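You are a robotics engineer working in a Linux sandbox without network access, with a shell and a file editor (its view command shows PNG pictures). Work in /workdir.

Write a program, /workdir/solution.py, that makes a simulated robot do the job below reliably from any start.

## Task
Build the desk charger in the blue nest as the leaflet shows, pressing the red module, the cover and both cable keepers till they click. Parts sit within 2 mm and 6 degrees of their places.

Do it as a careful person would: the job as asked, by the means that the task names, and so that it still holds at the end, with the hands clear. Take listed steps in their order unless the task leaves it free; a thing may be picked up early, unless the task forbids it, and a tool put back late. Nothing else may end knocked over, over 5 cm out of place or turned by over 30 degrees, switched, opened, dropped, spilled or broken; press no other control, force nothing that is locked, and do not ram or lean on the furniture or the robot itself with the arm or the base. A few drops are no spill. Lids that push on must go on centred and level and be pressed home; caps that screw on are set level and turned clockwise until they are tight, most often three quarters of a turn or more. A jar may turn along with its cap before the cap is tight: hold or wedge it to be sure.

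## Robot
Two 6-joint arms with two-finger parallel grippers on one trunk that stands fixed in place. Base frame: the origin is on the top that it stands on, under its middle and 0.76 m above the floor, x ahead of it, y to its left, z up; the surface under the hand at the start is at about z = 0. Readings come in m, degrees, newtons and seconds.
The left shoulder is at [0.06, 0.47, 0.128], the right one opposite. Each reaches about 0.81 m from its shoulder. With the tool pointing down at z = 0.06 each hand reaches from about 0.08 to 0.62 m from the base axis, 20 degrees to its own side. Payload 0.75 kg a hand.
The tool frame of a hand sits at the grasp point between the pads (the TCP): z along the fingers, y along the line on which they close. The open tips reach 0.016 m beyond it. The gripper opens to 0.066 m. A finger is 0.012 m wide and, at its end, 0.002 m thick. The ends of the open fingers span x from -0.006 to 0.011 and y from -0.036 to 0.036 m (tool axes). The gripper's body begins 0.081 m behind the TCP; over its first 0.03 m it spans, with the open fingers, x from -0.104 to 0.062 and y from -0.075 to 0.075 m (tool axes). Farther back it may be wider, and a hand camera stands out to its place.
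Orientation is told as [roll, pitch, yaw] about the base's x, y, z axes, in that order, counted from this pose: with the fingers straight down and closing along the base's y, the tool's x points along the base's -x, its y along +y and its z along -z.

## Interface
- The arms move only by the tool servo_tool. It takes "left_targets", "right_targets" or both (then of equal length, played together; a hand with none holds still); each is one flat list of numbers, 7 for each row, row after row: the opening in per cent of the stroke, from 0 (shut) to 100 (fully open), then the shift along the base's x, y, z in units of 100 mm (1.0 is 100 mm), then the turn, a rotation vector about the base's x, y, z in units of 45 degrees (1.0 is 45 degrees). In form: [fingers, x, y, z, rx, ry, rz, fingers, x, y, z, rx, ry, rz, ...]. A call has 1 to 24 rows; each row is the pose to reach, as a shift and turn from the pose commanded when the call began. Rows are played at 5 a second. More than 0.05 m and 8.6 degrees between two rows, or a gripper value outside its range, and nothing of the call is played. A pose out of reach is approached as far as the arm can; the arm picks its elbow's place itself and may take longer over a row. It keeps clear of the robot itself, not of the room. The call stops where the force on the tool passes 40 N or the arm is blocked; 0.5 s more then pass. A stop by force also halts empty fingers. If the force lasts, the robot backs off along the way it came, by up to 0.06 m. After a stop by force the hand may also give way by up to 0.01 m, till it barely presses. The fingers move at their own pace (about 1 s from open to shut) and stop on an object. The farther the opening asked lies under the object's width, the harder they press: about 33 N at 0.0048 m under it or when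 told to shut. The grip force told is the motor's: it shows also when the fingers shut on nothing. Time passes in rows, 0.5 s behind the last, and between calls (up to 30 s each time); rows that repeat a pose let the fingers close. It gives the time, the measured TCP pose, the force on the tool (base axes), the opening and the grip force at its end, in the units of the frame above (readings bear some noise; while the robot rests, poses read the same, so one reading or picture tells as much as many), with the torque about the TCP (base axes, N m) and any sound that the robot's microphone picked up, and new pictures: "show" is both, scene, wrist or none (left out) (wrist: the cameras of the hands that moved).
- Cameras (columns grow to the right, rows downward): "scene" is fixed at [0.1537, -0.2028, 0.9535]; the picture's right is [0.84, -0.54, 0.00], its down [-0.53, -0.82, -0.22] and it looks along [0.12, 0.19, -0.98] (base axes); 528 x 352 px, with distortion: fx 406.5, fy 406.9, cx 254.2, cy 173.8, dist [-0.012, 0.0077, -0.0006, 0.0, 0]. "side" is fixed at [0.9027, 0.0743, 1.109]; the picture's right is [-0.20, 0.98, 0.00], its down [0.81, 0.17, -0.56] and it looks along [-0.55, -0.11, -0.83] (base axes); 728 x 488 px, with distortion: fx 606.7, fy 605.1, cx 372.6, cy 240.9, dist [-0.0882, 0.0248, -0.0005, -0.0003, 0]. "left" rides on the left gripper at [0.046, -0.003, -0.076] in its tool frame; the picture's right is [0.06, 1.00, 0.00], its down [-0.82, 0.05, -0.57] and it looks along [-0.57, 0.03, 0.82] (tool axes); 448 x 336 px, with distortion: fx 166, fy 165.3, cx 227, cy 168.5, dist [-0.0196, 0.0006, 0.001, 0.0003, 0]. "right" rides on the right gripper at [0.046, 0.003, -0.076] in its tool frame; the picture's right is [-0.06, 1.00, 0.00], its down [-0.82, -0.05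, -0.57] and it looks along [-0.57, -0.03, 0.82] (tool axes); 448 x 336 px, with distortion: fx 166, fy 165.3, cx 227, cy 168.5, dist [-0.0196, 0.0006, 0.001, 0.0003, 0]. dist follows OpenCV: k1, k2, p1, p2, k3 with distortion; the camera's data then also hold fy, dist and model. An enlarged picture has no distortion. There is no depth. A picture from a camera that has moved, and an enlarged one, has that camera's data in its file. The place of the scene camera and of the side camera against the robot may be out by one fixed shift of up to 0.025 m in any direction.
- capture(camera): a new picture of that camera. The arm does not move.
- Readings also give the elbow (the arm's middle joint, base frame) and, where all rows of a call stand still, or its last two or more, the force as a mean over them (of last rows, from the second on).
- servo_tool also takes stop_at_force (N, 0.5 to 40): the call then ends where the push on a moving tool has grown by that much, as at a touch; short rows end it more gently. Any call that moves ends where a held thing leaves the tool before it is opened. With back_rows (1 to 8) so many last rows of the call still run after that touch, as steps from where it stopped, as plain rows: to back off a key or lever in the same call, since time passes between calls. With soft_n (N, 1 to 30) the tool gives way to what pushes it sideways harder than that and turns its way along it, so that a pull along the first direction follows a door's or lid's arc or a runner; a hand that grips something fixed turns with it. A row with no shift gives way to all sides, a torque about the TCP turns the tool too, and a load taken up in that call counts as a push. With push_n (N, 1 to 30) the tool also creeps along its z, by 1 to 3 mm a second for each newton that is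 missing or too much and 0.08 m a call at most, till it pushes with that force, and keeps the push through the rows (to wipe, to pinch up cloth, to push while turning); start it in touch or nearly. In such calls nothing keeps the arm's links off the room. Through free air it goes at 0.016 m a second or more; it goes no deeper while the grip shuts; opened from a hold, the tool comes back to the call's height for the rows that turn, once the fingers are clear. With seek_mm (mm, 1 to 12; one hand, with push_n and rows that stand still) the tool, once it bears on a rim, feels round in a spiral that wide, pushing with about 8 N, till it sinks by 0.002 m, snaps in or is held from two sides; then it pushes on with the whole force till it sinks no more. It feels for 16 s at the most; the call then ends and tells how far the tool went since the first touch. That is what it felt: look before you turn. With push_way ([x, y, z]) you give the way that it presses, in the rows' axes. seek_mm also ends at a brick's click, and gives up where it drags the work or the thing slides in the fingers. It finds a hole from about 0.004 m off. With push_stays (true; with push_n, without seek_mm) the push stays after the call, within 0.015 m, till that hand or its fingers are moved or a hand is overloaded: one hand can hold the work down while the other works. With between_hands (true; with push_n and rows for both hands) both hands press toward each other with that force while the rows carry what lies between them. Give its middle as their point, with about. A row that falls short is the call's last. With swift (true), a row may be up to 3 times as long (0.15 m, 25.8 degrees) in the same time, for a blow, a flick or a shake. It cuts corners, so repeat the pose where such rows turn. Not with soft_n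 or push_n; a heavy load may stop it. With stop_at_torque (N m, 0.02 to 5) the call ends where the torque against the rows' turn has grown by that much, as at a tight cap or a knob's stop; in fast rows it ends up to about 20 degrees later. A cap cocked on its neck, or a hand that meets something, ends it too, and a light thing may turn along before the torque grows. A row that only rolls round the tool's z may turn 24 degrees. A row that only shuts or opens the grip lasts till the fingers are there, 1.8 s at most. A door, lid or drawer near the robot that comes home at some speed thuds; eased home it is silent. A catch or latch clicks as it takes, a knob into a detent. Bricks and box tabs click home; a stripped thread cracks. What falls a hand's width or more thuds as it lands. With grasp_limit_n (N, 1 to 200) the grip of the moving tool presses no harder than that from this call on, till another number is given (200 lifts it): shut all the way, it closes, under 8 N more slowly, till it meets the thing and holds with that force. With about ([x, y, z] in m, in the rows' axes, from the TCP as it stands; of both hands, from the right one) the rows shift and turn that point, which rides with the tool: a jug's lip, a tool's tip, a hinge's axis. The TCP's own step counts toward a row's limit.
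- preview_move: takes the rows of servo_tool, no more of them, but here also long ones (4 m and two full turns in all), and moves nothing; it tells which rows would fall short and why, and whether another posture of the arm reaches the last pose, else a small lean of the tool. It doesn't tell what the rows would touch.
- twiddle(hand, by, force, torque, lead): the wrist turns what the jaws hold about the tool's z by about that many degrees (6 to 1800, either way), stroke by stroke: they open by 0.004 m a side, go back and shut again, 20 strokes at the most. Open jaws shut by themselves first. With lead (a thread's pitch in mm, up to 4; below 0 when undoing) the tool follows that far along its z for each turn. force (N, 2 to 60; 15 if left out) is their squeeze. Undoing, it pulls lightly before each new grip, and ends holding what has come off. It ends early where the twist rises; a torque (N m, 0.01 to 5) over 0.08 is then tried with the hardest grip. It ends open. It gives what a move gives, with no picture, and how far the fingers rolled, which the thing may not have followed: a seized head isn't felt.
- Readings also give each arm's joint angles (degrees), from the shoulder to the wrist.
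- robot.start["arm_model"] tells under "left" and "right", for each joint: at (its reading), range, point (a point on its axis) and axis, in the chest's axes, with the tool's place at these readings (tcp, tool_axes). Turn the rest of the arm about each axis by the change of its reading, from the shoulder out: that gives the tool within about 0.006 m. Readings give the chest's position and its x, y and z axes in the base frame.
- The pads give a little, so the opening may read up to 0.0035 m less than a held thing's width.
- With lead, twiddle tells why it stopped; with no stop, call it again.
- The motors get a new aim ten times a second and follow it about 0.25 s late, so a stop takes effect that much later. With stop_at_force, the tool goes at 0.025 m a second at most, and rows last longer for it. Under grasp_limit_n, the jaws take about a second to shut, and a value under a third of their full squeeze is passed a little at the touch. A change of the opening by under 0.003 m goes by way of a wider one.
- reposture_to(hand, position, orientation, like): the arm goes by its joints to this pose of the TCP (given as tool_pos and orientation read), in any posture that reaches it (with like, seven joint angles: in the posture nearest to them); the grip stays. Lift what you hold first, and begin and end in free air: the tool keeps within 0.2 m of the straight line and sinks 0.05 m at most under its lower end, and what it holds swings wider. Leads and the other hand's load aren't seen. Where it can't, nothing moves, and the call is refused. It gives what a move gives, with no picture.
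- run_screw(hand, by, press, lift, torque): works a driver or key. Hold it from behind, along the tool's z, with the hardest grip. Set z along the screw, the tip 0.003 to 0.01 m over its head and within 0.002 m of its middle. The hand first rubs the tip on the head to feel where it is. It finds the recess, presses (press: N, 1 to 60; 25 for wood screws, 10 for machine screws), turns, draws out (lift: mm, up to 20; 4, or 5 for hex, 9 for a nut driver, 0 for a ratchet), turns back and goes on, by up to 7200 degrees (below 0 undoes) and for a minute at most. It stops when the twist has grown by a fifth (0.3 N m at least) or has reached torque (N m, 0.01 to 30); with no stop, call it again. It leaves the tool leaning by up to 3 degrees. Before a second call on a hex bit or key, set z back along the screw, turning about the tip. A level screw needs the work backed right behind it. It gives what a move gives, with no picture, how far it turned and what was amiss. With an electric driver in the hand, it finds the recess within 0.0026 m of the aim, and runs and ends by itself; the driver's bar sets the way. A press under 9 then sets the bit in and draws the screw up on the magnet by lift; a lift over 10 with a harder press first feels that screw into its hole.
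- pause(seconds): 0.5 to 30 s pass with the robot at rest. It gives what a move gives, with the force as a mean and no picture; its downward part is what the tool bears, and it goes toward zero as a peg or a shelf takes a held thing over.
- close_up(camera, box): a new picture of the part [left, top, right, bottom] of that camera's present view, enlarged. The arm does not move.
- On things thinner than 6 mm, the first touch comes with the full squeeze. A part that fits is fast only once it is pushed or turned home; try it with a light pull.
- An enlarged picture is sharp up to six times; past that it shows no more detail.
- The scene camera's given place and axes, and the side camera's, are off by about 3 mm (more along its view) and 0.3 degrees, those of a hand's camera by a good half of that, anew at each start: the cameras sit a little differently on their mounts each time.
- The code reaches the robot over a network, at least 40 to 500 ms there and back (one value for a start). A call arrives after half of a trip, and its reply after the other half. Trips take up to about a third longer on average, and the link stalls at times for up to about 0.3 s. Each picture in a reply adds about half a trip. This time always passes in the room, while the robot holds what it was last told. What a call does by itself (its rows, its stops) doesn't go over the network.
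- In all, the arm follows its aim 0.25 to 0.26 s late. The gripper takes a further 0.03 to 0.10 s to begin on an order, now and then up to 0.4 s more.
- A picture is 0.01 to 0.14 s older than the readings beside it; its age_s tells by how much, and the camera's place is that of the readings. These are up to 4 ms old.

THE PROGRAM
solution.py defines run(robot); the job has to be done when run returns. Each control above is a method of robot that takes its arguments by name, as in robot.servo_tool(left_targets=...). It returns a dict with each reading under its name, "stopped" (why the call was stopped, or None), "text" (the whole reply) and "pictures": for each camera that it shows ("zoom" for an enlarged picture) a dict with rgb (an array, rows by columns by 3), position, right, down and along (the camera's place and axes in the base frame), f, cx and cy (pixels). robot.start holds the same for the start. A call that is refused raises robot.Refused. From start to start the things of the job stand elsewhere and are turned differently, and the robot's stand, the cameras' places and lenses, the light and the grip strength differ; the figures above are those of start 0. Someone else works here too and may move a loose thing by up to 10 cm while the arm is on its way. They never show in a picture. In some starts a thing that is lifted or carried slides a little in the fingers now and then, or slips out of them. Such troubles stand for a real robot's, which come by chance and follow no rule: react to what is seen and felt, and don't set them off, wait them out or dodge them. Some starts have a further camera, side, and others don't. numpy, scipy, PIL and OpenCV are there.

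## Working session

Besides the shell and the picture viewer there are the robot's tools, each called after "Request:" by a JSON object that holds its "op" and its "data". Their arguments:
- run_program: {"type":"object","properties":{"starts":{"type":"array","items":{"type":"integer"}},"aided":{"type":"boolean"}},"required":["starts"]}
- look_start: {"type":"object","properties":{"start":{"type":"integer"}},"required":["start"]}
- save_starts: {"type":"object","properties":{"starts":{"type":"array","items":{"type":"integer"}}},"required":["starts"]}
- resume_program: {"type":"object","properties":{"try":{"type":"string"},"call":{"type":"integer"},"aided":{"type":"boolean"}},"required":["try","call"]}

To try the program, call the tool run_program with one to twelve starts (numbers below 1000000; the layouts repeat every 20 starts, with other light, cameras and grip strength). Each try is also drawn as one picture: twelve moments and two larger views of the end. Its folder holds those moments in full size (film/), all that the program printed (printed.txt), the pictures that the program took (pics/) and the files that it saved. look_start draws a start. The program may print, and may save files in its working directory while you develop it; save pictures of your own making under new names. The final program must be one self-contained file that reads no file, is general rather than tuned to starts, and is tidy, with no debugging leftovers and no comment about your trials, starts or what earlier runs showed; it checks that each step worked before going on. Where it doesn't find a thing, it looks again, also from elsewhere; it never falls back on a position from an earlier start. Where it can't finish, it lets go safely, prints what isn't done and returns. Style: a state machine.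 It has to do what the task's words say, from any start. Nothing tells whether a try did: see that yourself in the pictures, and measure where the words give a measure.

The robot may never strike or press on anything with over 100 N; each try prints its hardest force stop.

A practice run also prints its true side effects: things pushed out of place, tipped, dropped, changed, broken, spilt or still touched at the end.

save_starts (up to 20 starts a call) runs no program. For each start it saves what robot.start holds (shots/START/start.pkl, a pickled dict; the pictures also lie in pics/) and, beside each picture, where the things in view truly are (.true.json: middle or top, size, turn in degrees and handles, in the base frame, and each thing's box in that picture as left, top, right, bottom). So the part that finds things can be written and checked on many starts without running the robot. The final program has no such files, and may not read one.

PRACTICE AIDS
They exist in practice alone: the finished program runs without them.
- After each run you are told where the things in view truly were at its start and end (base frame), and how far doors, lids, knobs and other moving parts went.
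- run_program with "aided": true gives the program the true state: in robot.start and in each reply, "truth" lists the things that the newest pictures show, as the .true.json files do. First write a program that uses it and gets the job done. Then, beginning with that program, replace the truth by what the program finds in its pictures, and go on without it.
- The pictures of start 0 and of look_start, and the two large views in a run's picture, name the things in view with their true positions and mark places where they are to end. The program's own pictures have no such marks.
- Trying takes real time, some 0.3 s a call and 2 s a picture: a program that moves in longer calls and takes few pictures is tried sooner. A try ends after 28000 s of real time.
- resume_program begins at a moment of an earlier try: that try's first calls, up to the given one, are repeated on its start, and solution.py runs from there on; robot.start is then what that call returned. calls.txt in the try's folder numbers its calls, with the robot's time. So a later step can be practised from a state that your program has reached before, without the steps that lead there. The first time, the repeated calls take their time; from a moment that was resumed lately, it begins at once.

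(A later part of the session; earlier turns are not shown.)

```bash
cd /workdir; cat src/k_job.py
```

```text
# ---------------------------------------------------------------- the job

class Pecks:
    """Chooses where to try a hole next, from where the part has landed in vain."""

    GRID = np.stack(np.mgrid[-3:3.01:0.15, -3:3.01:0.15], -1)

    def __init__(self):
        self.odds, self.count = np.exp(-np.linalg.norm(self.GRID, axis=2) / 0.45), 0
        self.drift = np.zeros(2)

    def wish(self):
        chance = cv2.GaussianBlur(self.odds, (0, 0), 3)
        return self.GRID[np.unravel_index(chance.argmax(), chance.shape)]

    def aim(self):
        """Where to aim, given how the arm has drifted on its way down."""
        return np.r_[self.wish() - self.drift, 0]

    def missed(self, landing):
        self.count += 1
        self.drift += np.clip(landing[:2] - self.wish(), -2, 2) / min(self.count + 1, 4)
        self.odds *= 1 - 0.8 * np.exp(-(np.abs(self.GRID - landing[:2]).max(2) / 0.55) ** 4)


class Job:
    """The state machine. Each state is a method that returns the next one."""

    SQUEEZE, MOST_TROUBLES, MOST_PICKS = 28, 10, 14

    def __init__(self, robot):
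        self.bench = Bench(robot)
        self.part = self.plan = self.origin = self.pecks = None
        self.troubles, self.picks = collections.Counter(), collections.Counter()
        self.spoilt, self.clicked, self.looks, self.reach, self.shaken = [], set(), 0, 14, False
        self.state = self.withdraw

    def run(self):
        while self.state:
            try:
                self.state = self.state()
            except Trouble as trouble:
                print(f'{self.step.name}: {trouble}')
                self.troubles[self.step.name] += 1
                self.state = self.after_trouble()

    def after_trouble(self):
        if self.state in (self.give_up, self.finish):
            return self.report
        if self.troubles[self.step.name] > self.MOST_TROUBLES:
            return self.give_up
        return self.state if self.state in (self.withdraw, self.survey) else self.recover

    @property
    def left(self):
        return [step for step in STEPS if step.name not in self.bench.fitted]

    @property
    def step(self):
        return (self.left or STEPS[-1:])[0]

    def base(self, step):
        return self.bench.fitted.get(step.base, self.bench.nest)

    def seats(self, step, ways_round=NEST.twins):
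        base = self.base(step)
        return [base.pose @ twin @ step.seat for twin in (ways_round if base.kind is NEST else [np.eye(4)])]

    def seat(self, step=None, part=None):
        """The part's seat, turned as near to the part as it may be."""
        step, part = step or self.step, part or self.part
        T = self.plan.goal if part.holder and self.plan.final else part.pose
        return min((twin_near(step.kind, seat, T) for seat in self.seats(step)), key=lambda seat: angle(seat @ inv(T)))

    def misfit(self, step=None, part=None):
        """The step from the seat to the part, in the seat's axes."""
        part = part or self.part
        seat, middle = self.seat(step, part), shift(*part.kind.model.middle)
        return both(seat).T @ gap(part.pose @ middle, seat @ middle)

    def sits(self, step=None, part=None, high=0.0):
        """Whether the part is believed to be in its seat, or at most that much over it."""
        misfit, round_part = self.misfit(step, part), (part or self.part).kind is GUIDE
        misfit[2] -= np.clip(misfit[2], 0, high)
        return np.linalg.norm(misfit[:3]) < 1.8 and np.linalg.norm(misfit[3:6 - round_part]) < 5.5

    def tool_for(self, T):
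        """The tool's pose that puts the held part at T."""
        return T @ inv(self.part.local)

    def withdraw(self):
        """Takes both arms out of the fixed cameras' view."""
        for arm in self.bench.arms:
            arm.anchor()
            if abs(arm.joints[0]) < 140:
                arm.follow([arm.joints - (0, 4, 0, 0, 0, 0), arm.folded(max(abs(arm.joints[0]), 50)), arm.folded(150)])
        return self.survey

    def survey(self):
        bench = self.bench
        camera = bench.overheads[self.troubles[self.step.name] % len(bench.overheads)]
        view = camera.panorama(bench.robot, WORK_AREA, 1.5)
        bench.find_fixtures(view)
        view = bench.balance(view)
        bench.use(bench.nearest_arm(bench.nest.middle))
        bench.scan(view)
        return self.find

    def find(self):
        """Measures the next part with the hand's camera."""
        bench, step = self.bench, self.step
        rivals = [part for part in bench.loose() if part.kind is step.kind]
        if not rivals:
            return self.search
        self.part = part = self.part if self.part in rivals else rivals[0]
        place, reach, self.reach = part.middle, self.reach, 14
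        bench.use(bench.nearest_arm(place))
        if not bench.locate(part, place, reach):
            part.local = shift(*(place - part.middle)) @ part.local
            bench.refute(part)
            return self.search
        self.looks = 0
        if self.sits(high=step.proud):
            return self.press if step.press and part not in self.clicked else self.accept
        return self.choose

    def search(self):
        """Looks for the next part from one more place."""
        bench, number = self.bench, self.looks
        self.looks += 1
        if number == 2:
            part = next(part for part in bench.missing if part.kind is self.step.kind)
            bench.enter(part, part.kind.resting(np.eye(3), bench.nest.middle, NEST_FLOOR), bench.nest)
            self.part, self.reach = part, 65
            return self.find
        view = bench.overview(max(number - 2, 0) if number > 1 else 0)
        if view is None:
            self.looks = 0
            self.troubles[self.step.name] += 4
            raise Trouble('it is nowhere to be seen')
        if view.source in bench.overheads:
            bench.find_nest(view, 160)
        bench.scan(view)
        return self.find

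    def choose(self):
        bench, part, step = self.bench, self.part, self.step

        def penalties(arm, tools):
            cost = np.full(len(tools), 0.0 if arm is bench.arm else 0.4)
            for tool in self.spoilt:
                cost += 1.5 * (np.linalg.norm(tools[:, :3, :3] - tool[:3, :3], axis=(1, 2)) < 0.5)
            return cost

        self.picks[step.name] += 1
        if self.picks[step.name] > self.MOST_PICKS:
            return self.give_up
        room = bench.room(without=part)
        seats = self.seats(step, self.handy_ways_round() if step.kind is HOUSING else None)
        for _ in range(4):  # a flat part may lie in one of the tray's shallow pockets
            self.plan = plan_transfer(bench.arms, part.kind, part.pose, seats, room, penalties)
            if self.plan:
                bench.use(self.plan.arm)
                return self.pick
            room.lower(1.2)
        raise Trouble('there is no way to take hold of it')

    def handy_ways_round(self):
        """The ways round in the nest that leave the hand most room to bring the module in."""
        bench, costs = self.bench, []
        module = next((part for part in bench.loose() if part.kind is MODULE), None)
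        if module is None:
            return NEST.twins
        for twin in NEST.twins:
            built = {'nest': Thing(NEST, bench.nest.pose @ twin)}
            for step in itertools.takewhile(lambda step: step.kind is not MODULE, STEPS):
                built[step.name] = Thing(step.kind, built[step.base].pose @ step.seat)
            gone = [thing.kind for thing in built.values()] + [MODULE]
            room = Room(bench.tray, [*built.values()] + [part for part in bench.loose() if part.kind not in gone], bench.clutter)
            seats = [built[step.base].pose @ step.seat for step in STEPS if step.kind is MODULE]
            plan = plan_transfer(bench.arms, MODULE, module.pose, seats, room)
            costs.append(plan.cost if plan else np.inf)
        return [twin for twin, cost in zip(NEST.twins, costs) if cost <= min(costs) + 0.1]

    def pick(self):
        bench, part, plan = self.bench, self.part, self.plan
        arm, size = bench.arm, part.kind.model.size

        def above(height):
            tool = part.pose @ plan.grip
            return shift(*unit(Z - tool[2, 1] * tool[:3, 1]) * height) @ tool

        arm.opening = min(plan.width + PICK_SPARE, Arm.STROKE)
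        bench.go(above(32))
        if not bench.track(bench.picture(part.middle, 1.1 * size + 12), part, sliding(2, 3)):
            raise Trouble('it is no longer where it was seen')
        self.origin = part.pose
        self.spoilt.append(above(0))
        arm.glide(above(16), 5)
        arm.settle(above(16), (1.5, 1.5, 3), 2)
        arm.glide(above(0), 3)
        arm.settle(above(0), (1.2, 1.2, 0.7), 3)
        if np.linalg.norm(gap(above(0), arm.pose)[:3]) > 4.5:
            raise Trouble('something is in the way of the fingers')
        arm.grip(0, grasp_limit_n=self.SQUEEZE)
        if not -4 < arm.width - plan.width < 2.5:
            if arm.width < 1.5:
                bench.refute(part)
            arm.grip(plan.width + PICK_SPARE)
            raise Trouble('the fingers did not close on it as planned')
        bench.belief.hand(part, arm)
        self.clicked.discard(part)
        self.centre_in_pads(np.array([0.4, 2, 0.3, 4, 1.5, 4]))
        arm.glide(raised(arm.pose, 12), 4, free=False)
        arm.glide(raised(arm.pose, 22))
        self.check_hold(bench.picture(part.middle, 1.1 * size + 10))
        self.spoilt.pop()
        return self.carry

    def centre_in_pads(self, slack):
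        """Takes in that the pads have moved the part by about the slack, and hold it square between them."""
        part, belief = self.part, self.bench.belief
        belief.loosen([part], slack)
        closing = part.local[:3, :3] @ self.plan.grip[:3, 1]
        grip = self.plan.grip[:3, 3] + self.plan.grip[:3, :3] @ TIP
        R = aligning(closing, Y) @ part.local[:3, :3]
        square = pose(R, apply(part.local, grip) * (1, 0, 1) - R @ grip)
        belief.assume(part, Thing(None, np.eye(4), part.holder), part.holder.pose @ square, (ANY, 0.25, ANY, 1.5, ANY, 1.0))

    def holding(self):
        return bool(self.part and self.part.holder) and self.bench.arm.width > self.plan.width - 5

    def check_hold(self, view):
        if not self.holding():
            raise Trouble('it has slipped out of the fingers')
        if not self.bench.track(view, self.part, np.array([2, 0.2, 3.5, 1.2, 4.5, 1.2]), need=0.35):
            raise Trouble('it is not in the fingers as it should be')

    def hover(self):
        """How high over its seat the part is brought; a large one goes higher, to be clear of what lies beside the nest."""
        return max(self.step.sink + 26, (64 - self.seat()[2, 3]) * (self.step.kind in SHELLS))

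    def carry(self):
        self.pecks = Pecks()
        self.bench.go(self.tool_for(raised(self.seat(), self.hover()) if self.plan.final else raised(self.plan.goal, 26)))
        return self.align if self.plan.final else self.put_down

    def put_down(self):
        bench, part, goal = self.bench, self.part, self.plan.goal
        try:
            self.check_hold(bench.picture(part.middle, 1.1 * part.kind.model.size + 10))
        except Trouble:
            if not self.holding():
                raise
        bench.arm.glide(self.tool_for(raised(goal, 4)), 5, free=False)
        bench.arm.glide(self.tool_for(raised(goal, -1)), 1.5, free=False)
        self.let_go(PICK_SPARE)
        self.reach = 18
        return self.review if self.shaken else self.find

    def let_go(self, spare):
        bench, arm = self.bench, self.bench.arm
        bench.belief.hand(self.part, None)
        arm.grip(self.plan.width + spare)
        arm.glide(raised(arm.pose, 12), 3, free=False)
        arm.glide(raised(arm.pose, 16))

    def look_at_seat(self, margin):
        """Measures the held part and the work in one picture, and tells if the work was seen."""
        model, seat = self.part.kind.model, self.seat()
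        view = self.bench.picture((self.part.middle + apply(seat, model.middle)) / 2, max(0.9 * model.size, 45) + margin)
        self.check_hold(view)
        return self.bench.track_work(view)

    def align(self):
        """Brings the part close over its seat. A large one hides that, so it is first held to either side."""
        arm, sink, large, seen = self.bench.arm, self.step.sink, self.step.kind in SHELLS, False
        for aside in (0, 50, -50) if large else (0,):
            over = self.tool_for(self.seat() @ shift(0, aside, self.hover()))
            if np.linalg.norm(gap(over, arm.pose)[:3]) > 8 and np.isfinite(arm.strain(over)):
                arm.glide(over, 15)
            seen |= self.look_at_seat(85)
        if seen:
            if large:
                arm.glide(self.tool_for(raised(self.seat(), self.hover() - 6)), 10)
            arm.glide(self.tool_for(raised(self.seat(), sink + 4)), 5)
            if self.look_at_seat(40) or large:
                return self.insert
        raise Trouble('its place is not where it was')

    def insert(self):
        """Lowers the part once, and pushes it home if it goes in."""
        bench, step, arm, pecks = self.bench, self.step, self.bench.arm, self.pecks
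        clicks = bench.robot.clicks

        def over_seat(height):
            return self.tool_for(self.seat() @ shift(*pecks.aim() + height * Z))

        arm.glide(over_seat(step.sink + 2.5), 2, free=False)
        arm.settle(over_seat(step.sink + 2.5), (0.6, 0.6, 1.5), 1)
        arm.glide(over_seat(step.sink - 3.5), 1, free=False)
        if not self.holding():
            raise Trouble('it has slipped out of the fingers')
        landing = self.misfit()
        entered = landing[2] < step.sink - 1.2 or bench.robot.clicks > clicks
        if entered:
            arm.glide(self.tool_for(raised(self.seat(), -1)), 1.5, free=False)
            for force in (4, 9, 15) if step.press else (3,):
                if bench.robot.clicks == clicks:
                    arm.bear_down(TIP, force)
        if step.press and bench.robot.clicks > clicks:
            self.clicked.add(self.part)
            self.let_go(SEAT_SPARE)
            return self.check
        pecks.missed(landing)
        if entered or pecks.count % 3 == 0:
            bench.belief.loosen([self.part], np.array([0.2, 0.1, 0.4, 0.5, 1, 0.5]))
            bench.shake_work()
            self.look_at_seat(40)
            if self.misfit()[2] < max(step.proud - 0.7, 1.2):
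                self.let_go(SEAT_SPARE)
                return self.check
        if pecks.count >= 24:
            self.spoilt.append(self.origin @ self.plan.grip)
            raise Trouble('it does not go in')
        if pecks.count % 6:
            return self.insert
        arm.glide(raised(arm.pose, 12), 3, free=False)
        return self.align

    def press(self):
        """Pushes the part with the shut fingers till it clicks."""
        bench, arm, part = self.bench, self.bench.arm, self.part
        self.picks[self.step.name] += 1
        point, clicks = apply(part.pose, self.step.press), bench.robot.clicks
        heading, leans = np.degrees(np.arctan2(*(point - arm.shoulder)[1::-1])), np.repeat((0, 8, 16, 24), 2)
        R = np.array([rot(Z * heading) @ rot(Y * -lean) @ rot(Z * (yaw_of(part.pose) - heading + 90 + 180 * k)) @ DOWN
                      for k, lean in enumerate(leans)])
        tools = pose(R, point - R @ TIP)
        tool = tools[(arm.strain(tools) + (leans / 16) ** 2 + np.abs(arm.aim(tools) - arm.joints)[:, 5] / 400).argmin()]
        arm.opening = 0
        bench.go(raised(tool, 15))
        arm.glide(raised(tool, 3), 4)
        arm.settle(raised(tool, 3), (0.6, 0.6, 1.5), 2)
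        arm.glide(raised(tool, -2), 1.5, free=False)
        for force in (5, 10, 16, 22, 28):
            if bench.robot.clicks > clicks or arm.bear_down(TIP, force):
                break
        if bench.robot.clicks > clicks:
            self.clicked.add(part)
        arm.glide(raised(tool, 8), 3, free=False)
        arm.opening = Arm.STROKE
        arm.glide(raised(tool, 30))
        self.measure()
        if not self.sits() or (part not in self.clicked and self.misfit()[2] > 0.7):
            return self.choose
        return self.accept

    def measure(self):
        """Measures the part against the work from two sides."""
        bench, part, views, seen = self.bench, self.part, [], []
        bench.belief.loosen([part], spread(0.7, 1.5))
        bench.shake_work()
        for _ in range(2):
            views.append(bench.view_of(part.middle, 125 + 0.4 * part.kind.model.size, max(part.kind.model.size, 50) + 35, views))
            if not bench.track_work(views[-1]):
                raise Trouble('the work is not where it was')
            seen.append(bench.track(views[-1], part, spread(1.5, 4), need=0.35))
        if not any(seen):
            raise Trouble('it is not where it was let go')

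    def check(self):
        step = self.step
        self.measure()
        if step.press and self.part not in self.clicked and self.sits(high=step.proud):
            return self.press
        if not self.sits():
            raise Trouble('it does not sit in its place')
        return self.accept

    def accept(self):
        bench, step = self.bench, self.step
        bench.belief.assume(self.part, self.base(step), self.seat(), (0.5, 0.5, 0.3, 0.5, 0.5, 10 if step.kind is GUIDE else 1))
        bench.fitted[step.name] = self.part
        self.part, self.spoilt = None, []
        return self.inspect if self.step.kind is COVER or not self.left else self.find

    def inspect(self):
        """Makes sure that the fitted parts which can be seen still sit in their places."""
        bench, views, missed = self.bench, [], collections.Counter()
        shut = 'top cover' in bench.fitted
        doubtful = [step for step in STEPS if step.name in bench.fitted and (step.kind in (COVER, KEEPER) or not shut)]
        while doubtful and len(views) < 3:
            views.append(bench.view_of(bench.nest.middle + 20 * Z, 150, 140, views))
            if not bench.track_work(views[-1]):
                raise Trouble('the work is not where it was')
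            for step in list(doubtful):
                part = bench.fitted[step.name]
                if bench.showing(views[-1], part) > 1.5 * part.kind.model.size:
                    if bench.track(views[-1], part, spread(0.5, 1.5), need=0.3) and self.sits(step, part):
                        doubtful.remove(step)
                    missed[step.name] += 1
        for step in [step for step in doubtful if missed[step.name] > 1][:1]:
            print(f'{step.name}: it may have come loose')
            self.troubles[step.name] += 1
            if self.troubles[step.name] <= 3 and not any(other.base == step.name for other in STEPS if other.name in bench.fitted):
                self.part = bench.fitted.pop(step.name)
        return self.find if self.left else self.finish

    def recover(self):
        """Lifts the hand clear; what it still holds goes back to where it came from."""
        bench, arm, part = self.bench, self.bench.arm, self.part
        self.shaken = True
        if part and part.holder and not self.holding():
            bench.belief.hand(part, None)
            part.local = part.kind.resting(part.local[:3, :3], part.middle, float(bench.room(without=part).height(part.middle)))
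            self.reach = 45
        if arm.pose[2, 3] < 110:
            arm.glide(raised(arm.pose, 30), 4, free=False)
        if self.holding():
            self.plan = self.plan._replace(goal=self.origin, final=False)
            return self.carry
        return self.review

    def review(self):
        """Finds the nest and the loose things anew."""
        bench = self.bench
        view = bench.overview(0)
        bench.find_nest(view, 160)
        bench.scan(view)
        bench.use(bench.nearest_arm(bench.nest.middle))
        bench.find_nest()
        self.shaken = False
        return self.inspect

    def give_up(self):
        if self.holding():
            self.bench.go(self.tool_for(raised(self.origin, 25)))
            self.bench.arm.glide(self.tool_for(self.origin), 3, free=False)
            self.let_go(PICK_SPARE)
        return self.finish

    def finish(self):
        for arm in self.bench.arms:
            self.bench.park(arm)
        return self.report

    def report(self):
        print('Not fitted: ' + ', '.join(step.name for step in self.left) if self.left else 'The charger is built.')


def run(robot):
    Job(robot).run()
```

```bash
cd /workdir; cat src/f_arm.py src/h_plan.py
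```

```text
# ---------------------------------------------------------------- the arms

class Trouble(Exception):
    """Something did not go as planned."""


class Link:
    """The robot's controls, and a count of the clicks that it has heard."""

    def __init__(self, robot):
        self.robot, self.start, self.clicks = robot, robot.start, 0

    def __call__(self, control, **arguments):
        try:
            reply = getattr(self.robot, control)(**arguments)
        except self.robot.Refused as refusal:
            raise Trouble(f'the robot refused a call ({refusal})') from refusal
        self.clicks += any(sound in str(reply.get('heard')) for sound in ('snap', 'click'))
        return reply


class Arm:
    """One arm: its kinematics, what is known of its errors, and its moves.

    The joints are the heading, the upper arm's lean, the elbow's bend, and the wrist's roll,
    pitch and roll. Goals are true poses of the tool.
    """

    UPPER, FORE, HAND, STROKE = 305.94, 300.0, 199.7, 66.0
    LOW, HIGH = np.array([-155, -84, 19, -120, 15, -167]), np.array([155, 77, 158, 120, 120, 167])
    # The error of the readings: a fixed part for each joint, two sags, and a part that changes with posture.
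    SPREAD = np.array([0.8, 0.8, 0.6, 3.0, 1.2, 3.0, 0.3, 0.3, 0.03, 0.04, 0.05, 0.1, 0.1, 0.12])
    PASSING = slice(8, 14)
    STIFFNESS = np.array([0.75, 4.6, 3.9, 0.4, 1.0, 0.2])  # N m per degree

    def __init__(self, robot, side):
        self.robot, self.side, self.sign = robot, side, 1 if side == 'right' else -1
        self.shoulder = np.array([60.0, -470.0 * self.sign, 128.1])
        self.error, self.slot, self.calibrated = np.zeros(14), None, False
        self.droop, self.friction = np.zeros(6), np.array([0.27, 0.7, 0.3, 0.1, 0.22, 0.27])
        self.take(robot.start)
        self.command, self.opening, self.noted = self.reading, self.STROKE, self.joints
        picture = robot.start['pictures'][side]
        self.mount = inv(self.reading) @ camera_pose(picture)
        self.camera = Camera(side, picture, self.mount, self)

    def forward(self, q):
        q = np.moveaxis(np.asarray(q, float), -1, 0)
        waist = spin(Z, q[0])
        upper, fore = waist @ spin(Y, q[1]), waist @ spin(Y, q[1] + q[2])
        R = fore @ spin(Z, q[3]) @ spin(Y, q[4]) @ spin(Z, q[5])
        return pose(R, self.shoulder + upper[..., 2] * self.UPPER + fore[..., 2] * self.FORE + R[..., 2] * self.HAND)

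    def inverse(self, T):
        x, y, z = np.moveaxis(T[..., :3, 3] - T[..., :3, 2] * self.HAND - self.shoulder, -1, 0)
        bend = np.arccos(np.clip((x * x + y * y + z * z - self.UPPER ** 2 - self.FORE ** 2) / (2 * self.UPPER * self.FORE), -1, 1))
        lean = np.arctan2(np.hypot(x, y), z) - np.arctan2(self.FORE * np.sin(bend), self.UPPER + self.FORE * np.cos(bend))
        heading, lean, bend = np.degrees([np.arctan2(y, x), lean, bend])
        M = np.swapaxes(spin(Z, heading) @ spin(Y, lean + bend), -1, -2) @ T[..., :3, :3]
        wrist = np.arctan2(M[..., 1, 2], M[..., 0, 2]), np.arccos(np.clip(M[..., 2, 2], -1, 1)), np.arctan2(M[..., 2, 1], -M[..., 2, 0])
        return np.stack([heading, lean, bend, *np.degrees(wrist)], -1)

    @staticmethod
    def loads(q):
        """How hard the arm's weight pulls on the shoulder and on the elbow, about 1 at full stretch."""
        upper, fore = np.sin(np.radians(q[..., 1])), np.sin(np.radians(q[..., 1] + q[..., 2]))
        return 0.65 * upper + 0.45 * fore, fore

    def terms(self, q):
        """The matrix that turns the error's parts into errors of the joints."""
        B = np.zeros(q.shape + (14,))
        B[..., :6] = B[..., self.PASSING] = np.eye(6)
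        B[..., 1, 6], B[..., 2, 7] = self.loads(q)
        return B

    def true_pose(self, q):
        return self.forward(q + self.terms(q) @ self.error)

    @property
    def pose(self):
        return self.true_pose(self.joints)

    def aim(self, T):
        """The joint readings at which the tool truly has this pose."""
        q = self.inverse(T)
        return q - self.terms(q) @ self.error

    def fingers(self):
        return [Thing(FINGERS[s], shift(0, s * self.width / 2, 0), self) for s in SIDES]

    def slope(self):
        """How the tool's pose depends on the error's parts."""
        q = self.joints + self.terms(self.joints) @ self.error
        here = self.forward(q)
        return np.array([gap(T, here) for T in self.forward(q + 0.01 * np.eye(6))]).T * 100 @ self.terms(q)

    def correct(self, step):
        self.error = self.error + step

    def strain(self, T):
        """A cost for coming near the joints' limits; infinite beyond them."""
        q = self.aim(T)
        room = np.minimum(q - self.LOW, self.HIGH - q)
        cost = (np.clip(1 - room / (10, 10, 22, 50, 12, 14), 0, 1) ** 2).sum(-1)
        return np.where((room > 0).all(-1), cost, np.inf)

    def take(self, reply):
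        def value(name):
            return np.array(reply[f'{self.side}_{name}'], float)

        self.note(pose(Rotation.from_euler('xyz', value('orientation'), degrees=True).as_matrix() @ DOWN, value('tool_pos') * 1000))
        self.width, self.force = float(value('grip_width')) * 1000, value('ft_force')

    def note(self, reading):
        self.reading, self.joints = reading, self.inverse(reading)

    def offset(self, q):
        """By how much the command has to exceed the joint readings for the arm to stay there."""
        shoulder, elbow = self.loads(q)
        return self.droop + np.multiply.outer(shoulder, (0, -1.3, 0, 0, 0, 0)) + np.multiply.outer(elbow, (0, 0, -0.6, 0, 0, 0))

    def play(self, commands, **options):
        """Runs through commanded poses. Returns why it was stopped, or None."""
        for first in range(0, len(commands), 20):
            chunk = commands[first:first + 20]
            rows = [np.r_[100 * self.opening / self.STROKE, gap(T, self.command) / (100, 100, 100, 45, 45, 45)] for T in chunk]
            reply = self.robot('servo_tool', **{f'{self.side}_targets': np.ravel(rows).tolist()}, **options)
            self.take(reply)
            self.command = chunk[-1]
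            if reply['stopped']:
                self.command = self.reading
                return reply['stopped']
        return None

    def follow(self, way, free=True, pressing=False, **options):
        """Moves through joint readings, leading each joint by its friction, and learns from where it ends."""
        way = np.array(way)
        sense = np.clip(np.diff(way, axis=0, prepend=[self.joints]) / 0.02, -1, 1)
        if pressing:
            sense[:, 1] = 1
        leading = way + sense * self.friction
        aims = np.vstack([leading, leading[-1], way[-1]]) + self.offset(np.vstack([way, way[-1], way[-1]]))
        commands, last = [], self.inverse(self.command)
        for q in aims:
            for count in itertools.count(1):
                poses = self.forward(np.linspace(last, q, count + 1))
                if all(np.linalg.norm(A[:3, 3] - B[:3, 3]) < 42 and angle(A @ inv(B)) < 8 for A, B in zip(poses, poses[1:])):
                    break
            commands += list(poses[1:])
            last = q
        stopped = self.play(commands, **options)
        if free and stopped:
            raise Trouble(f'the {self.side} hand met something on its way')
        if free and (self.pose[2, 3] > 60 or np.linalg.norm(gap(self.true_pose(way[-1]), self.pose)[:3]) < 4.5):
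            miss = np.clip(way[-1] - self.joints, -0.5, 0.5)
            self.droop += 0.25 * miss
            self.friction = np.clip(self.friction + 0.08 * miss * sense[-1], 0.03, 1.2)
        return stopped

    def glide(self, goal, stride=8.0, free=True, **options):
        """Moves the tool along a straight line, stride mm in each row."""
        start = self.pose
        step = gap(goal, start)
        count = int(max(np.linalg.norm(step[:3]) / stride, np.linalg.norm(step[3:]) / 5)) + 1
        return self.follow(self.aim(np.array([nudged(start, step * k / count) for k in range(1, count + 1)])), free, **options)

    def settle(self, goal, tolerance, tries=4):
        """Nudges the tool till it is within the tolerances along the base's axes."""
        for _ in range(tries):
            if (np.abs(gap(goal, self.pose)[:3]) < tolerance).all():
                return
            self.glide(goal)

    def bear_down(self, point, force):
        """Pushes straight down at a point of the tool frame; the arm has to be in touch there, or nearly."""
        heights = (self.forward(self.joints + np.vstack([np.zeros(6), np.eye(6)])) @ np.r_[point, 1])[:, 2]
        levers = np.degrees(heights[0] - heights[1:]) / 1000
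        lead = force * levers / self.STIFFNESS + self.friction * np.clip(levers / 0.05, -1, 1)
        aims = np.linspace(self.inverse(self.command), self.joints + self.offset(self.joints) + lead, 5)[1:]
        return self.play(list(self.forward(aims)) + [self.forward(aims[-1])])

    def grip(self, opening, **options):
        self.opening = float(np.clip(opening, 0, self.STROKE))
        self.play([self.command] * 3, **options)

    def anchor(self):
        """Makes the commanded pose a known one again; the hand has to be in free air."""
        T = self.forward(self.joints + self.offset(self.joints))
        orientation = Rotation.from_matrix(T[:3, :3] @ DOWN).as_euler('xyz', degrees=True)
        self.take(self.robot('reposture_to', hand=self.side, position=(T[:3, 3] / 1000).tolist(), orientation=orientation.tolist()))
        self.command = T

    def folded(self, heading):
        """The joints with the hand drawn in, this far round from straight ahead towards the other arm."""
        R = rot(Z * heading * self.sign)
        return self.inverse(pose(R @ DOWN, R @ (200, 0, 0) + self.shoulder * (1, 1, 0) + (0, 0, 200)))


# ---------------------------------------------------------------- room to move

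TIP = np.array([2.9, 0.0, 16.0])


def rim(x, y, z, spacing):
    """Points round a level rectangle."""
    xs, ys = (np.linspace(a, b, int(abs(b - a) / spacing) + 2) for a, b in (x, y))
    return [(u, v, z) for u in xs for v in ys if u in x or v in y]


@functools.lru_cache(maxsize=None)
def finger_points(opening):
    """Points on both fingers' ends, in the tool frame."""
    points = []
    for back in (0, 2.5, 5, 8, 12, 17, 23, 30):
        x, y = (-2.2 - 0.367 * back, 7.9 + 0.192 * back), (0.1 * back, 1.7 + 0.442 * back)
        points += rim(x, y, 16 - back, 4 + 0.25 * back)
    points = np.array(points) + (0, opening / 2, 0)
    return np.vstack([points, points * (1, -1, 1)]).astype(np.float32)


@functools.lru_cache(maxsize=None)
def body_points(opening):
    """Points on the fingers' roots, the gripper, its camera and the wrist."""
    half = opening / 2
    points = rim((-18, 16), (-half - 20, half + 20), -24, 14) + rim((-26, 22), (-half - 26, half + 26), -42, 14)
    points += rim((-34, 33), (-half - 28, half + 28), -62, 16) + rim((-22, 27), (-75, 75), -76, 16)
    points += rim((32, 62), (-24, 24), -68, 14) + rim((32, 64), (-24, 24), -92, 14)
    points += rim((-104, -30), (-25, 25), -91, 16) + rim((-116, 40), (-25, 25), -112, 24) + rim((-116, 40), (-35, 35), -148, 24)
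    return np.array(points + rim((-40, 40), (-40, 40), -220, 40), np.float32)


class Room:
    """How high the known things stand over each square millimetre of the table, and how high the clutter may."""

    CORNER, SHAPE = np.array([-150, -600]), (850, 1200)
    LEVELS = (0, TRAY_TOP, NEST_FLOOR + 7, NEST_FLOOR + 20, NEST_FLOOR + 36)

    def __init__(self, tray, things, clutter):
        self.heights = np.zeros(self.SHAPE, np.float32)
        self.fill(apply(tray.pose, tray.kind.model.hull), TRAY_TOP)
        for thing in things:
            self.draw(thing)
        self.clutter = clutter
        self.far, self.side = apply(tray.pose, tray.kind.model.hull)[:, 0].max(), tray.middle[1]
        self.grown = {}

    def lower(self, depth):
        self.heights -= depth
        self.grown.clear()

    @classmethod
    def cells(cls, points):
        return np.clip((points[..., :2] - cls.CORNER).astype(np.int32), 0, np.array(cls.SHAPE, np.int32) - 1)

    def fill(self, points, height):
        cv2.fillConvexPoly(self.heights, cv2.convexHull(self.cells(points)[:, ::-1].copy()), height)

    def draw(self, thing):
        points = apply(thing.pose, np.vstack([thing.kind.model.skin, thing.kind.model.point]))
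        cells = self.cells(points)
        low, high = cells.min(0), cells.max(0) + 1
        patch = np.zeros(high - low + 8, np.float32)
        np.maximum.at(patch, tuple((cells - low + 4).T), points[:, 2].astype(np.float32))
        gaps = np.ones((1 + 2 * round(thing.kind.spacing * 1.4),) * 2)
        area = self.heights[low[0]:high[0], low[1]:high[1]]
        np.maximum(area, cv2.morphologyEx(patch, cv2.MORPH_CLOSE, gaps)[4:-4, 4:-4], out=area)

    def height(self, points, margin=0, wary=False):
        """The greatest height within the margin of each point; if wary, with the clutter."""
        if (margin, wary) not in self.grown:
            heights = np.where(self.clutter > 0, np.maximum(self.heights, self.clutter), self.heights) if wary else self.heights
            self.grown[margin, wary] = cv2.dilate(heights, cv2.getStructuringElement(cv2.MORPH_ELLIPSE, (2 * margin + 1,) * 2))
        cells = self.cells(points)
        return self.grown[margin, wary][cells[..., 0], cells[..., 1]]

    def floors(self, place, reach):
        """The levels on which a thing near the place may lie."""
        around = place[:2] + np.vstack([circle(0, 0, reach, 8), circle(0, 0, reach / 2, 6)])
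        return sorted({min(self.LEVELS, key=lambda level: abs(level - height)) for height in self.height(around)})

    def buries(self, model, T):
        """Whether a thing in this pose would be sunk into what is there."""
        points = apply(T, model.skin[::3])
        return np.mean(points[:, 2] < self.height(points) - 5) > 0.12

    def bears(self, model, T):
        """Whether a thing could be at rest in this pose: neither buried nor hovering."""
        points = apply(T, model.skin[::3])
        over = points[:, 2] - self.height(points)
        lowest = points[:, 2] < points[:, 2].min() + 7
        return over.min() < 6 and np.mean(over[lowest] < 11) > 0.3 and not self.buries(model, T)

    def fence(self, points):
        """How far points are from the pole, from the leaflet behind the tray and from the feeder to its right."""
        x, y, z = np.moveaxis(points, -1, 0)
        return np.minimum.reduce([np.hypot(x, y) - 58, self.far + 54 + 0.48 * z - x, np.maximum(y - self.side + 415, 340 - x)])

    def clearance(self, world, margin, wary=False):
        """For each row of points, how far its lowest is over what stands there."""
        return (world[..., 2] - self.height(world, margin, wary)).min(-1)

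    def cost(self, tools, openings):
        """The cost of having the gripper at each of these poses, with each of the openings in turn."""
        body = placed(tools, body_points(max(openings)))
        known, wary = self.clearance(body, 5), self.clearance(body, 5, True)
        cost = np.where((known > 4) & (self.fence(body).min(1) > 0), np.clip(1 - wary / 15, 0, 1) + 6 * (wary < 2), np.inf)
        for opening in openings:
            fit_so_far = np.flatnonzero(np.isfinite(cost))
            fingers = placed(tools[fit_so_far], finger_points(opening))
            tight, wary, roomy = self.clearance(fingers, 1), self.clearance(fingers, 1, True), self.clearance(fingers, 3, True)
            extra = 0.3 * np.clip(1 - tight / 3, 0, 1) + 0.4 * (roomy < 0) + np.clip(-wary, 0, 3) * 3
            cost[fit_so_far] += np.where((tight > 0.2) & (self.fence(fingers).min(1) > -5), extra / len(openings), np.inf)
        return cost


def placed(poses, points):
    """The points as they lie for each pose."""
    poses = poses.astype(np.float32)
    return points @ np.swapaxes(poses[:, :3, :3], 1, 2) + poses[:, None, :3, 3]


def route(arm, goal, room, load=()):
    """Joint readings that lead to the goal's, well over all that is in the way; load holds points on what is carried."""
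    opening = round(max(arm.width, arm.opening))
    points = np.vstack([finger_points(opening)[::3], body_points(opening), np.reshape(load, (-1, 3))]).astype(np.float32)
    between = [arm.folded(70)] if (abs(arm.joints[0]) > 110) != (abs(goal[0]) > 110) else []
    options = []
    for rises in sorted(itertools.product((0, 2, 4, 7, 10, 14, 20), repeat=2), key=sum):
        first, last = (q - (0, rise, 0, 0, 0, 0) for q, rise in zip((arm.joints, goal), rises))
        corners = [first, *between, last]
        fine = np.vstack([np.linspace(a, b, int(np.abs(b - a).max() / 1.5) + 2) for a, b in zip(corners, corners[1:])])
        world = placed(arm.true_pose(fine), points)
        fence = room.fence(world).min(1)
        spare = min((world[..., 2] - room.height(world, 10, True)).min() - 16, fence.min() - min(fence[0] - 2, fence[-1] - 2, 10))
        options.append((spare, [first] * 3 * bool(rises[0]) + between + [last] * 3 * bool(rises[1]) + [goal]))
        if spare >= 0:
            break
    return max(options, key=lambda option: option[0])[1]


# ---------------------------------------------------------------- choosing grasps

class Grasps:
    """The ways to hold one kind of thing: the tool's poses in its frame, the widths and the costs."""

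    def __init__(self, kind):
        pad = np.array([(x, 0, z) for x in np.linspace(-1.7, 7.4, 10) for z in np.linspace(7.5, 15.5, 9)])
        at_tip = pad[:, 2] > 13
        poses, widths, areas, offsets = [], [], [], []
        for axis, (width, patches) in kind.faces.items():
            closing, others = np.eye(3)[axis], np.delete(np.arange(3), axis)
            for side, swing in itertools.product(SIDES, range(0, 360, 15)):
                approach = rot(closing * swing) @ np.eye(3)[others[1]]
                R = np.c_[np.cross(side * closing, approach), side * closing, approach]
                for anchor, along, across in itertools.product(kind.anchors, np.arange(-6, 6.1, 1.5), (-3, 0, 3)):
                    T = pose(R, anchor + R @ ((across, 0, along) - TIP))
                    u, v = apply(T, pad)[:, others].T
                    on = np.any([(u > u0) & (u < u1) & (v > v0) & (v < v1) for u0, u1, v0, v1 in patches], axis=0)
                    if on[at_tip].sum() >= 5:
                        poses.append(T), widths.append(width), offsets.append(abs(across) + 6 - along)
                        areas.append(on.sum() + on[at_tip].sum())
        area = np.array(areas) / max(areas)
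        keep = area > 0.3
        self.poses, self.widths = np.array(poses)[keep], np.array(widths)[keep]
        self.costs = (4 * (1 - area) ** 2 + 0.05 * np.array(offsets))[keep]
        self.kind = kind

    def opening(self, width, spare):
        return round(min(width + spare, Arm.STROKE))

    def costs_at(self, arm, T, room, seated=False):
        """For each grasp, the cost of using it on the thing at T, and the tool's pose for that."""
        costs, tools = np.full(len(self.poses), np.inf), np.zeros_like(self.poses)
        spare = SEAT_SPARE if seated else PICK_SPARE
        for twin in self.kind.twins:
            options = T @ twin @ self.poses
            lean = np.degrees(np.arccos(np.clip(-options[:, 2, 2], -1, 1)))
            slant = np.degrees(np.arccos(options[:, 2, :3] @ unit(arm.mount[:3, 3] - TIP)))
            cost = np.where(lean < 62, (lean / 45) ** 2 * (0.5 + 3 * seated) + seated * (np.maximum(slant - 35, 0) / 35) ** 2, np.inf)
            upright = np.flatnonzero(np.isfinite(cost))
            cost[upright] += np.maximum(arm.strain(options[upright]), arm.strain(shift(0, 0, 25) @ options[upright]))
            for width in np.unique(self.widths):
                open_to = np.flatnonzero((cost < costs) & (self.widths == width))
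                if len(open_to):
                    cost[open_to] += room.cost(options[open_to], (round(width), self.opening(width, spare)))
            better = cost < costs
            costs[better], tools[better] = cost[better], options[better]
        return costs, tools


@functools.lru_cache(maxsize=None)
def grasps_of(kind):
    return Grasps(kind)


PICK_SPARE, SEAT_SPARE = 9, 5
Plan = collections.namedtuple('Plan', 'cost arm grip width goal final')


def free_spots(room, kind, near):
    """Places on the bare table where a part may be put down on the way."""
    grid = np.stack(np.mgrid[150:330:10, -260:261:10], -1).reshape(-1, 2)
    taken = ((room.heights > room.heights.min() + 1) | (room.clutter > 0)).astype(np.uint8)
    cells = room.cells(grid)
    space = cv2.distanceTransform(1 - taken, cv2.DIST_L2, 5)[cells[:, 0], cells[:, 1]] - kind.model.size / 2
    spots = []
    for wish in near:
        merit = np.minimum(space, 55) - 0.15 * np.linalg.norm(grid - wish[:2], axis=1) - 200 * (space < 8)
        if all(np.linalg.norm(grid[merit.argmax()] - spot) > 40 for spot in spots):
            spots.append(grid[merit.argmax()])
    return spots


def plan_transfer(arms, kind, start, seats, room, penalties=lambda arm, tools: 0):
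    """The cheapest next move of a part towards one of its seats, or None.

    penalties(arm, tools) adds what earlier attempts have taught about taking it from the start.
    """
    grasps = grasps_of(kind)
    picks, onward = {}, {}
    for arm in arms:
        costs, tools = grasps.costs_at(arm, start, room)
        picks[arm] = costs + grasps.costs + penalties(arm, tools), tools
        onward[arm] = [(*grasps.costs_at(arm, seat, room, seated=True), True) for seat in seats]

    def cheapest():
        options = []
        for arm, (pick, tools) in picks.items():
            for costs, goals, final in onward[arm]:
                k = (pick + costs).argmin()
                options.append(Plan(pick[k] + costs[k], arm, inv(start) @ tools[k], grasps.widths[k],
                                    goals[k] @ inv(tools[k]) @ start, final))
        return min(options, key=lambda plan: plan.cost)

    if cheapest().cost > 2.5:
        wishes = [start[:3, 3], seats[0][:3, 3], np.array([240, 0])]
        stops = [kind.resting(R, spot, 0) for spot in free_spots(room, kind, wishes) for R in lying_ways(kind, 30, kind.stands)]
        tables = {arm: [grasps.costs_at(arm, T, room) for T in stops] for arm in arms}
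        handling = {arm: np.array([costs for costs, _ in tables[arm]]) for arm in arms}
        rest = {arm: np.min([costs for costs, _, _ in onward[arm]], axis=0) for arm in arms}
        for _ in range(3):
            from_stop = 1.5 + np.min([(handling[arm] + grasps.costs + rest[arm]).min(1) for arm in arms], axis=0)
            rest = {arm: np.minimum(rest[arm], (handling[arm] + from_stop[:, None]).min(0)) for arm in arms}
        for arm in arms:
            onward[arm] += [(costs + later, goals, False) for (costs, goals), later in zip(tables[arm], from_stop)]
    plan = cheapest()
    return plan if np.isfinite(plan.cost) else None


def vantage(arm, point, distance, room, earlier=(), opening=Arm.STROKE):
    """A tool pose whose camera sees the point from that far, if possible from another side than the earlier rays."""
    heading = np.degrees(np.arctan2(*(point - arm.shoulder)[1::-1]))
    R = np.array([rot(Z * heading) @ rot(Y * -lean) @ rot(Z * roll) @ rot(Y * tip) @ DOWN
                  for lean in (0, 12, 24, 36, 48) for roll in range(-160, 161, 20) for tip in (-12, 0, 12)])
    sight = unit(np.array([-0.3, 0.0, 1.0]))
    tools = pose(R, point - R @ (arm.mount[:3, 3] + distance * sight))
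    rays = R @ sight
    slant = np.degrees(np.arccos(-rays[:, 2]))
    cost = arm.strain(tools) + ((slant - (26 if distance < 200 else 10)) / 20) ** 2 + np.abs(arm.aim(tools) - arm.joints)[:, 3:].max(1) / 250
    for ray in earlier:
        cost += 3 * np.clip(1 - np.degrees(np.arccos(np.clip(rays @ ray, -1, 1))) / 42, 0, 1)
    lines = point - rays[:, None] * np.arange(22.0, 80, 4)[:, None]
    cost += 2 * (room.clearance(lines, 4, True) < 4)
    hand = placed(tools, np.vstack([finger_points(round(opening))[::3], body_points(round(opening))]))
    cost[(room.clearance(hand, 8, True) < 12) | (room.fence(hand).min(1) < 7)] = np.inf
    return tools[cost.argmin()] if np.isfinite(cost.min()) else None
```

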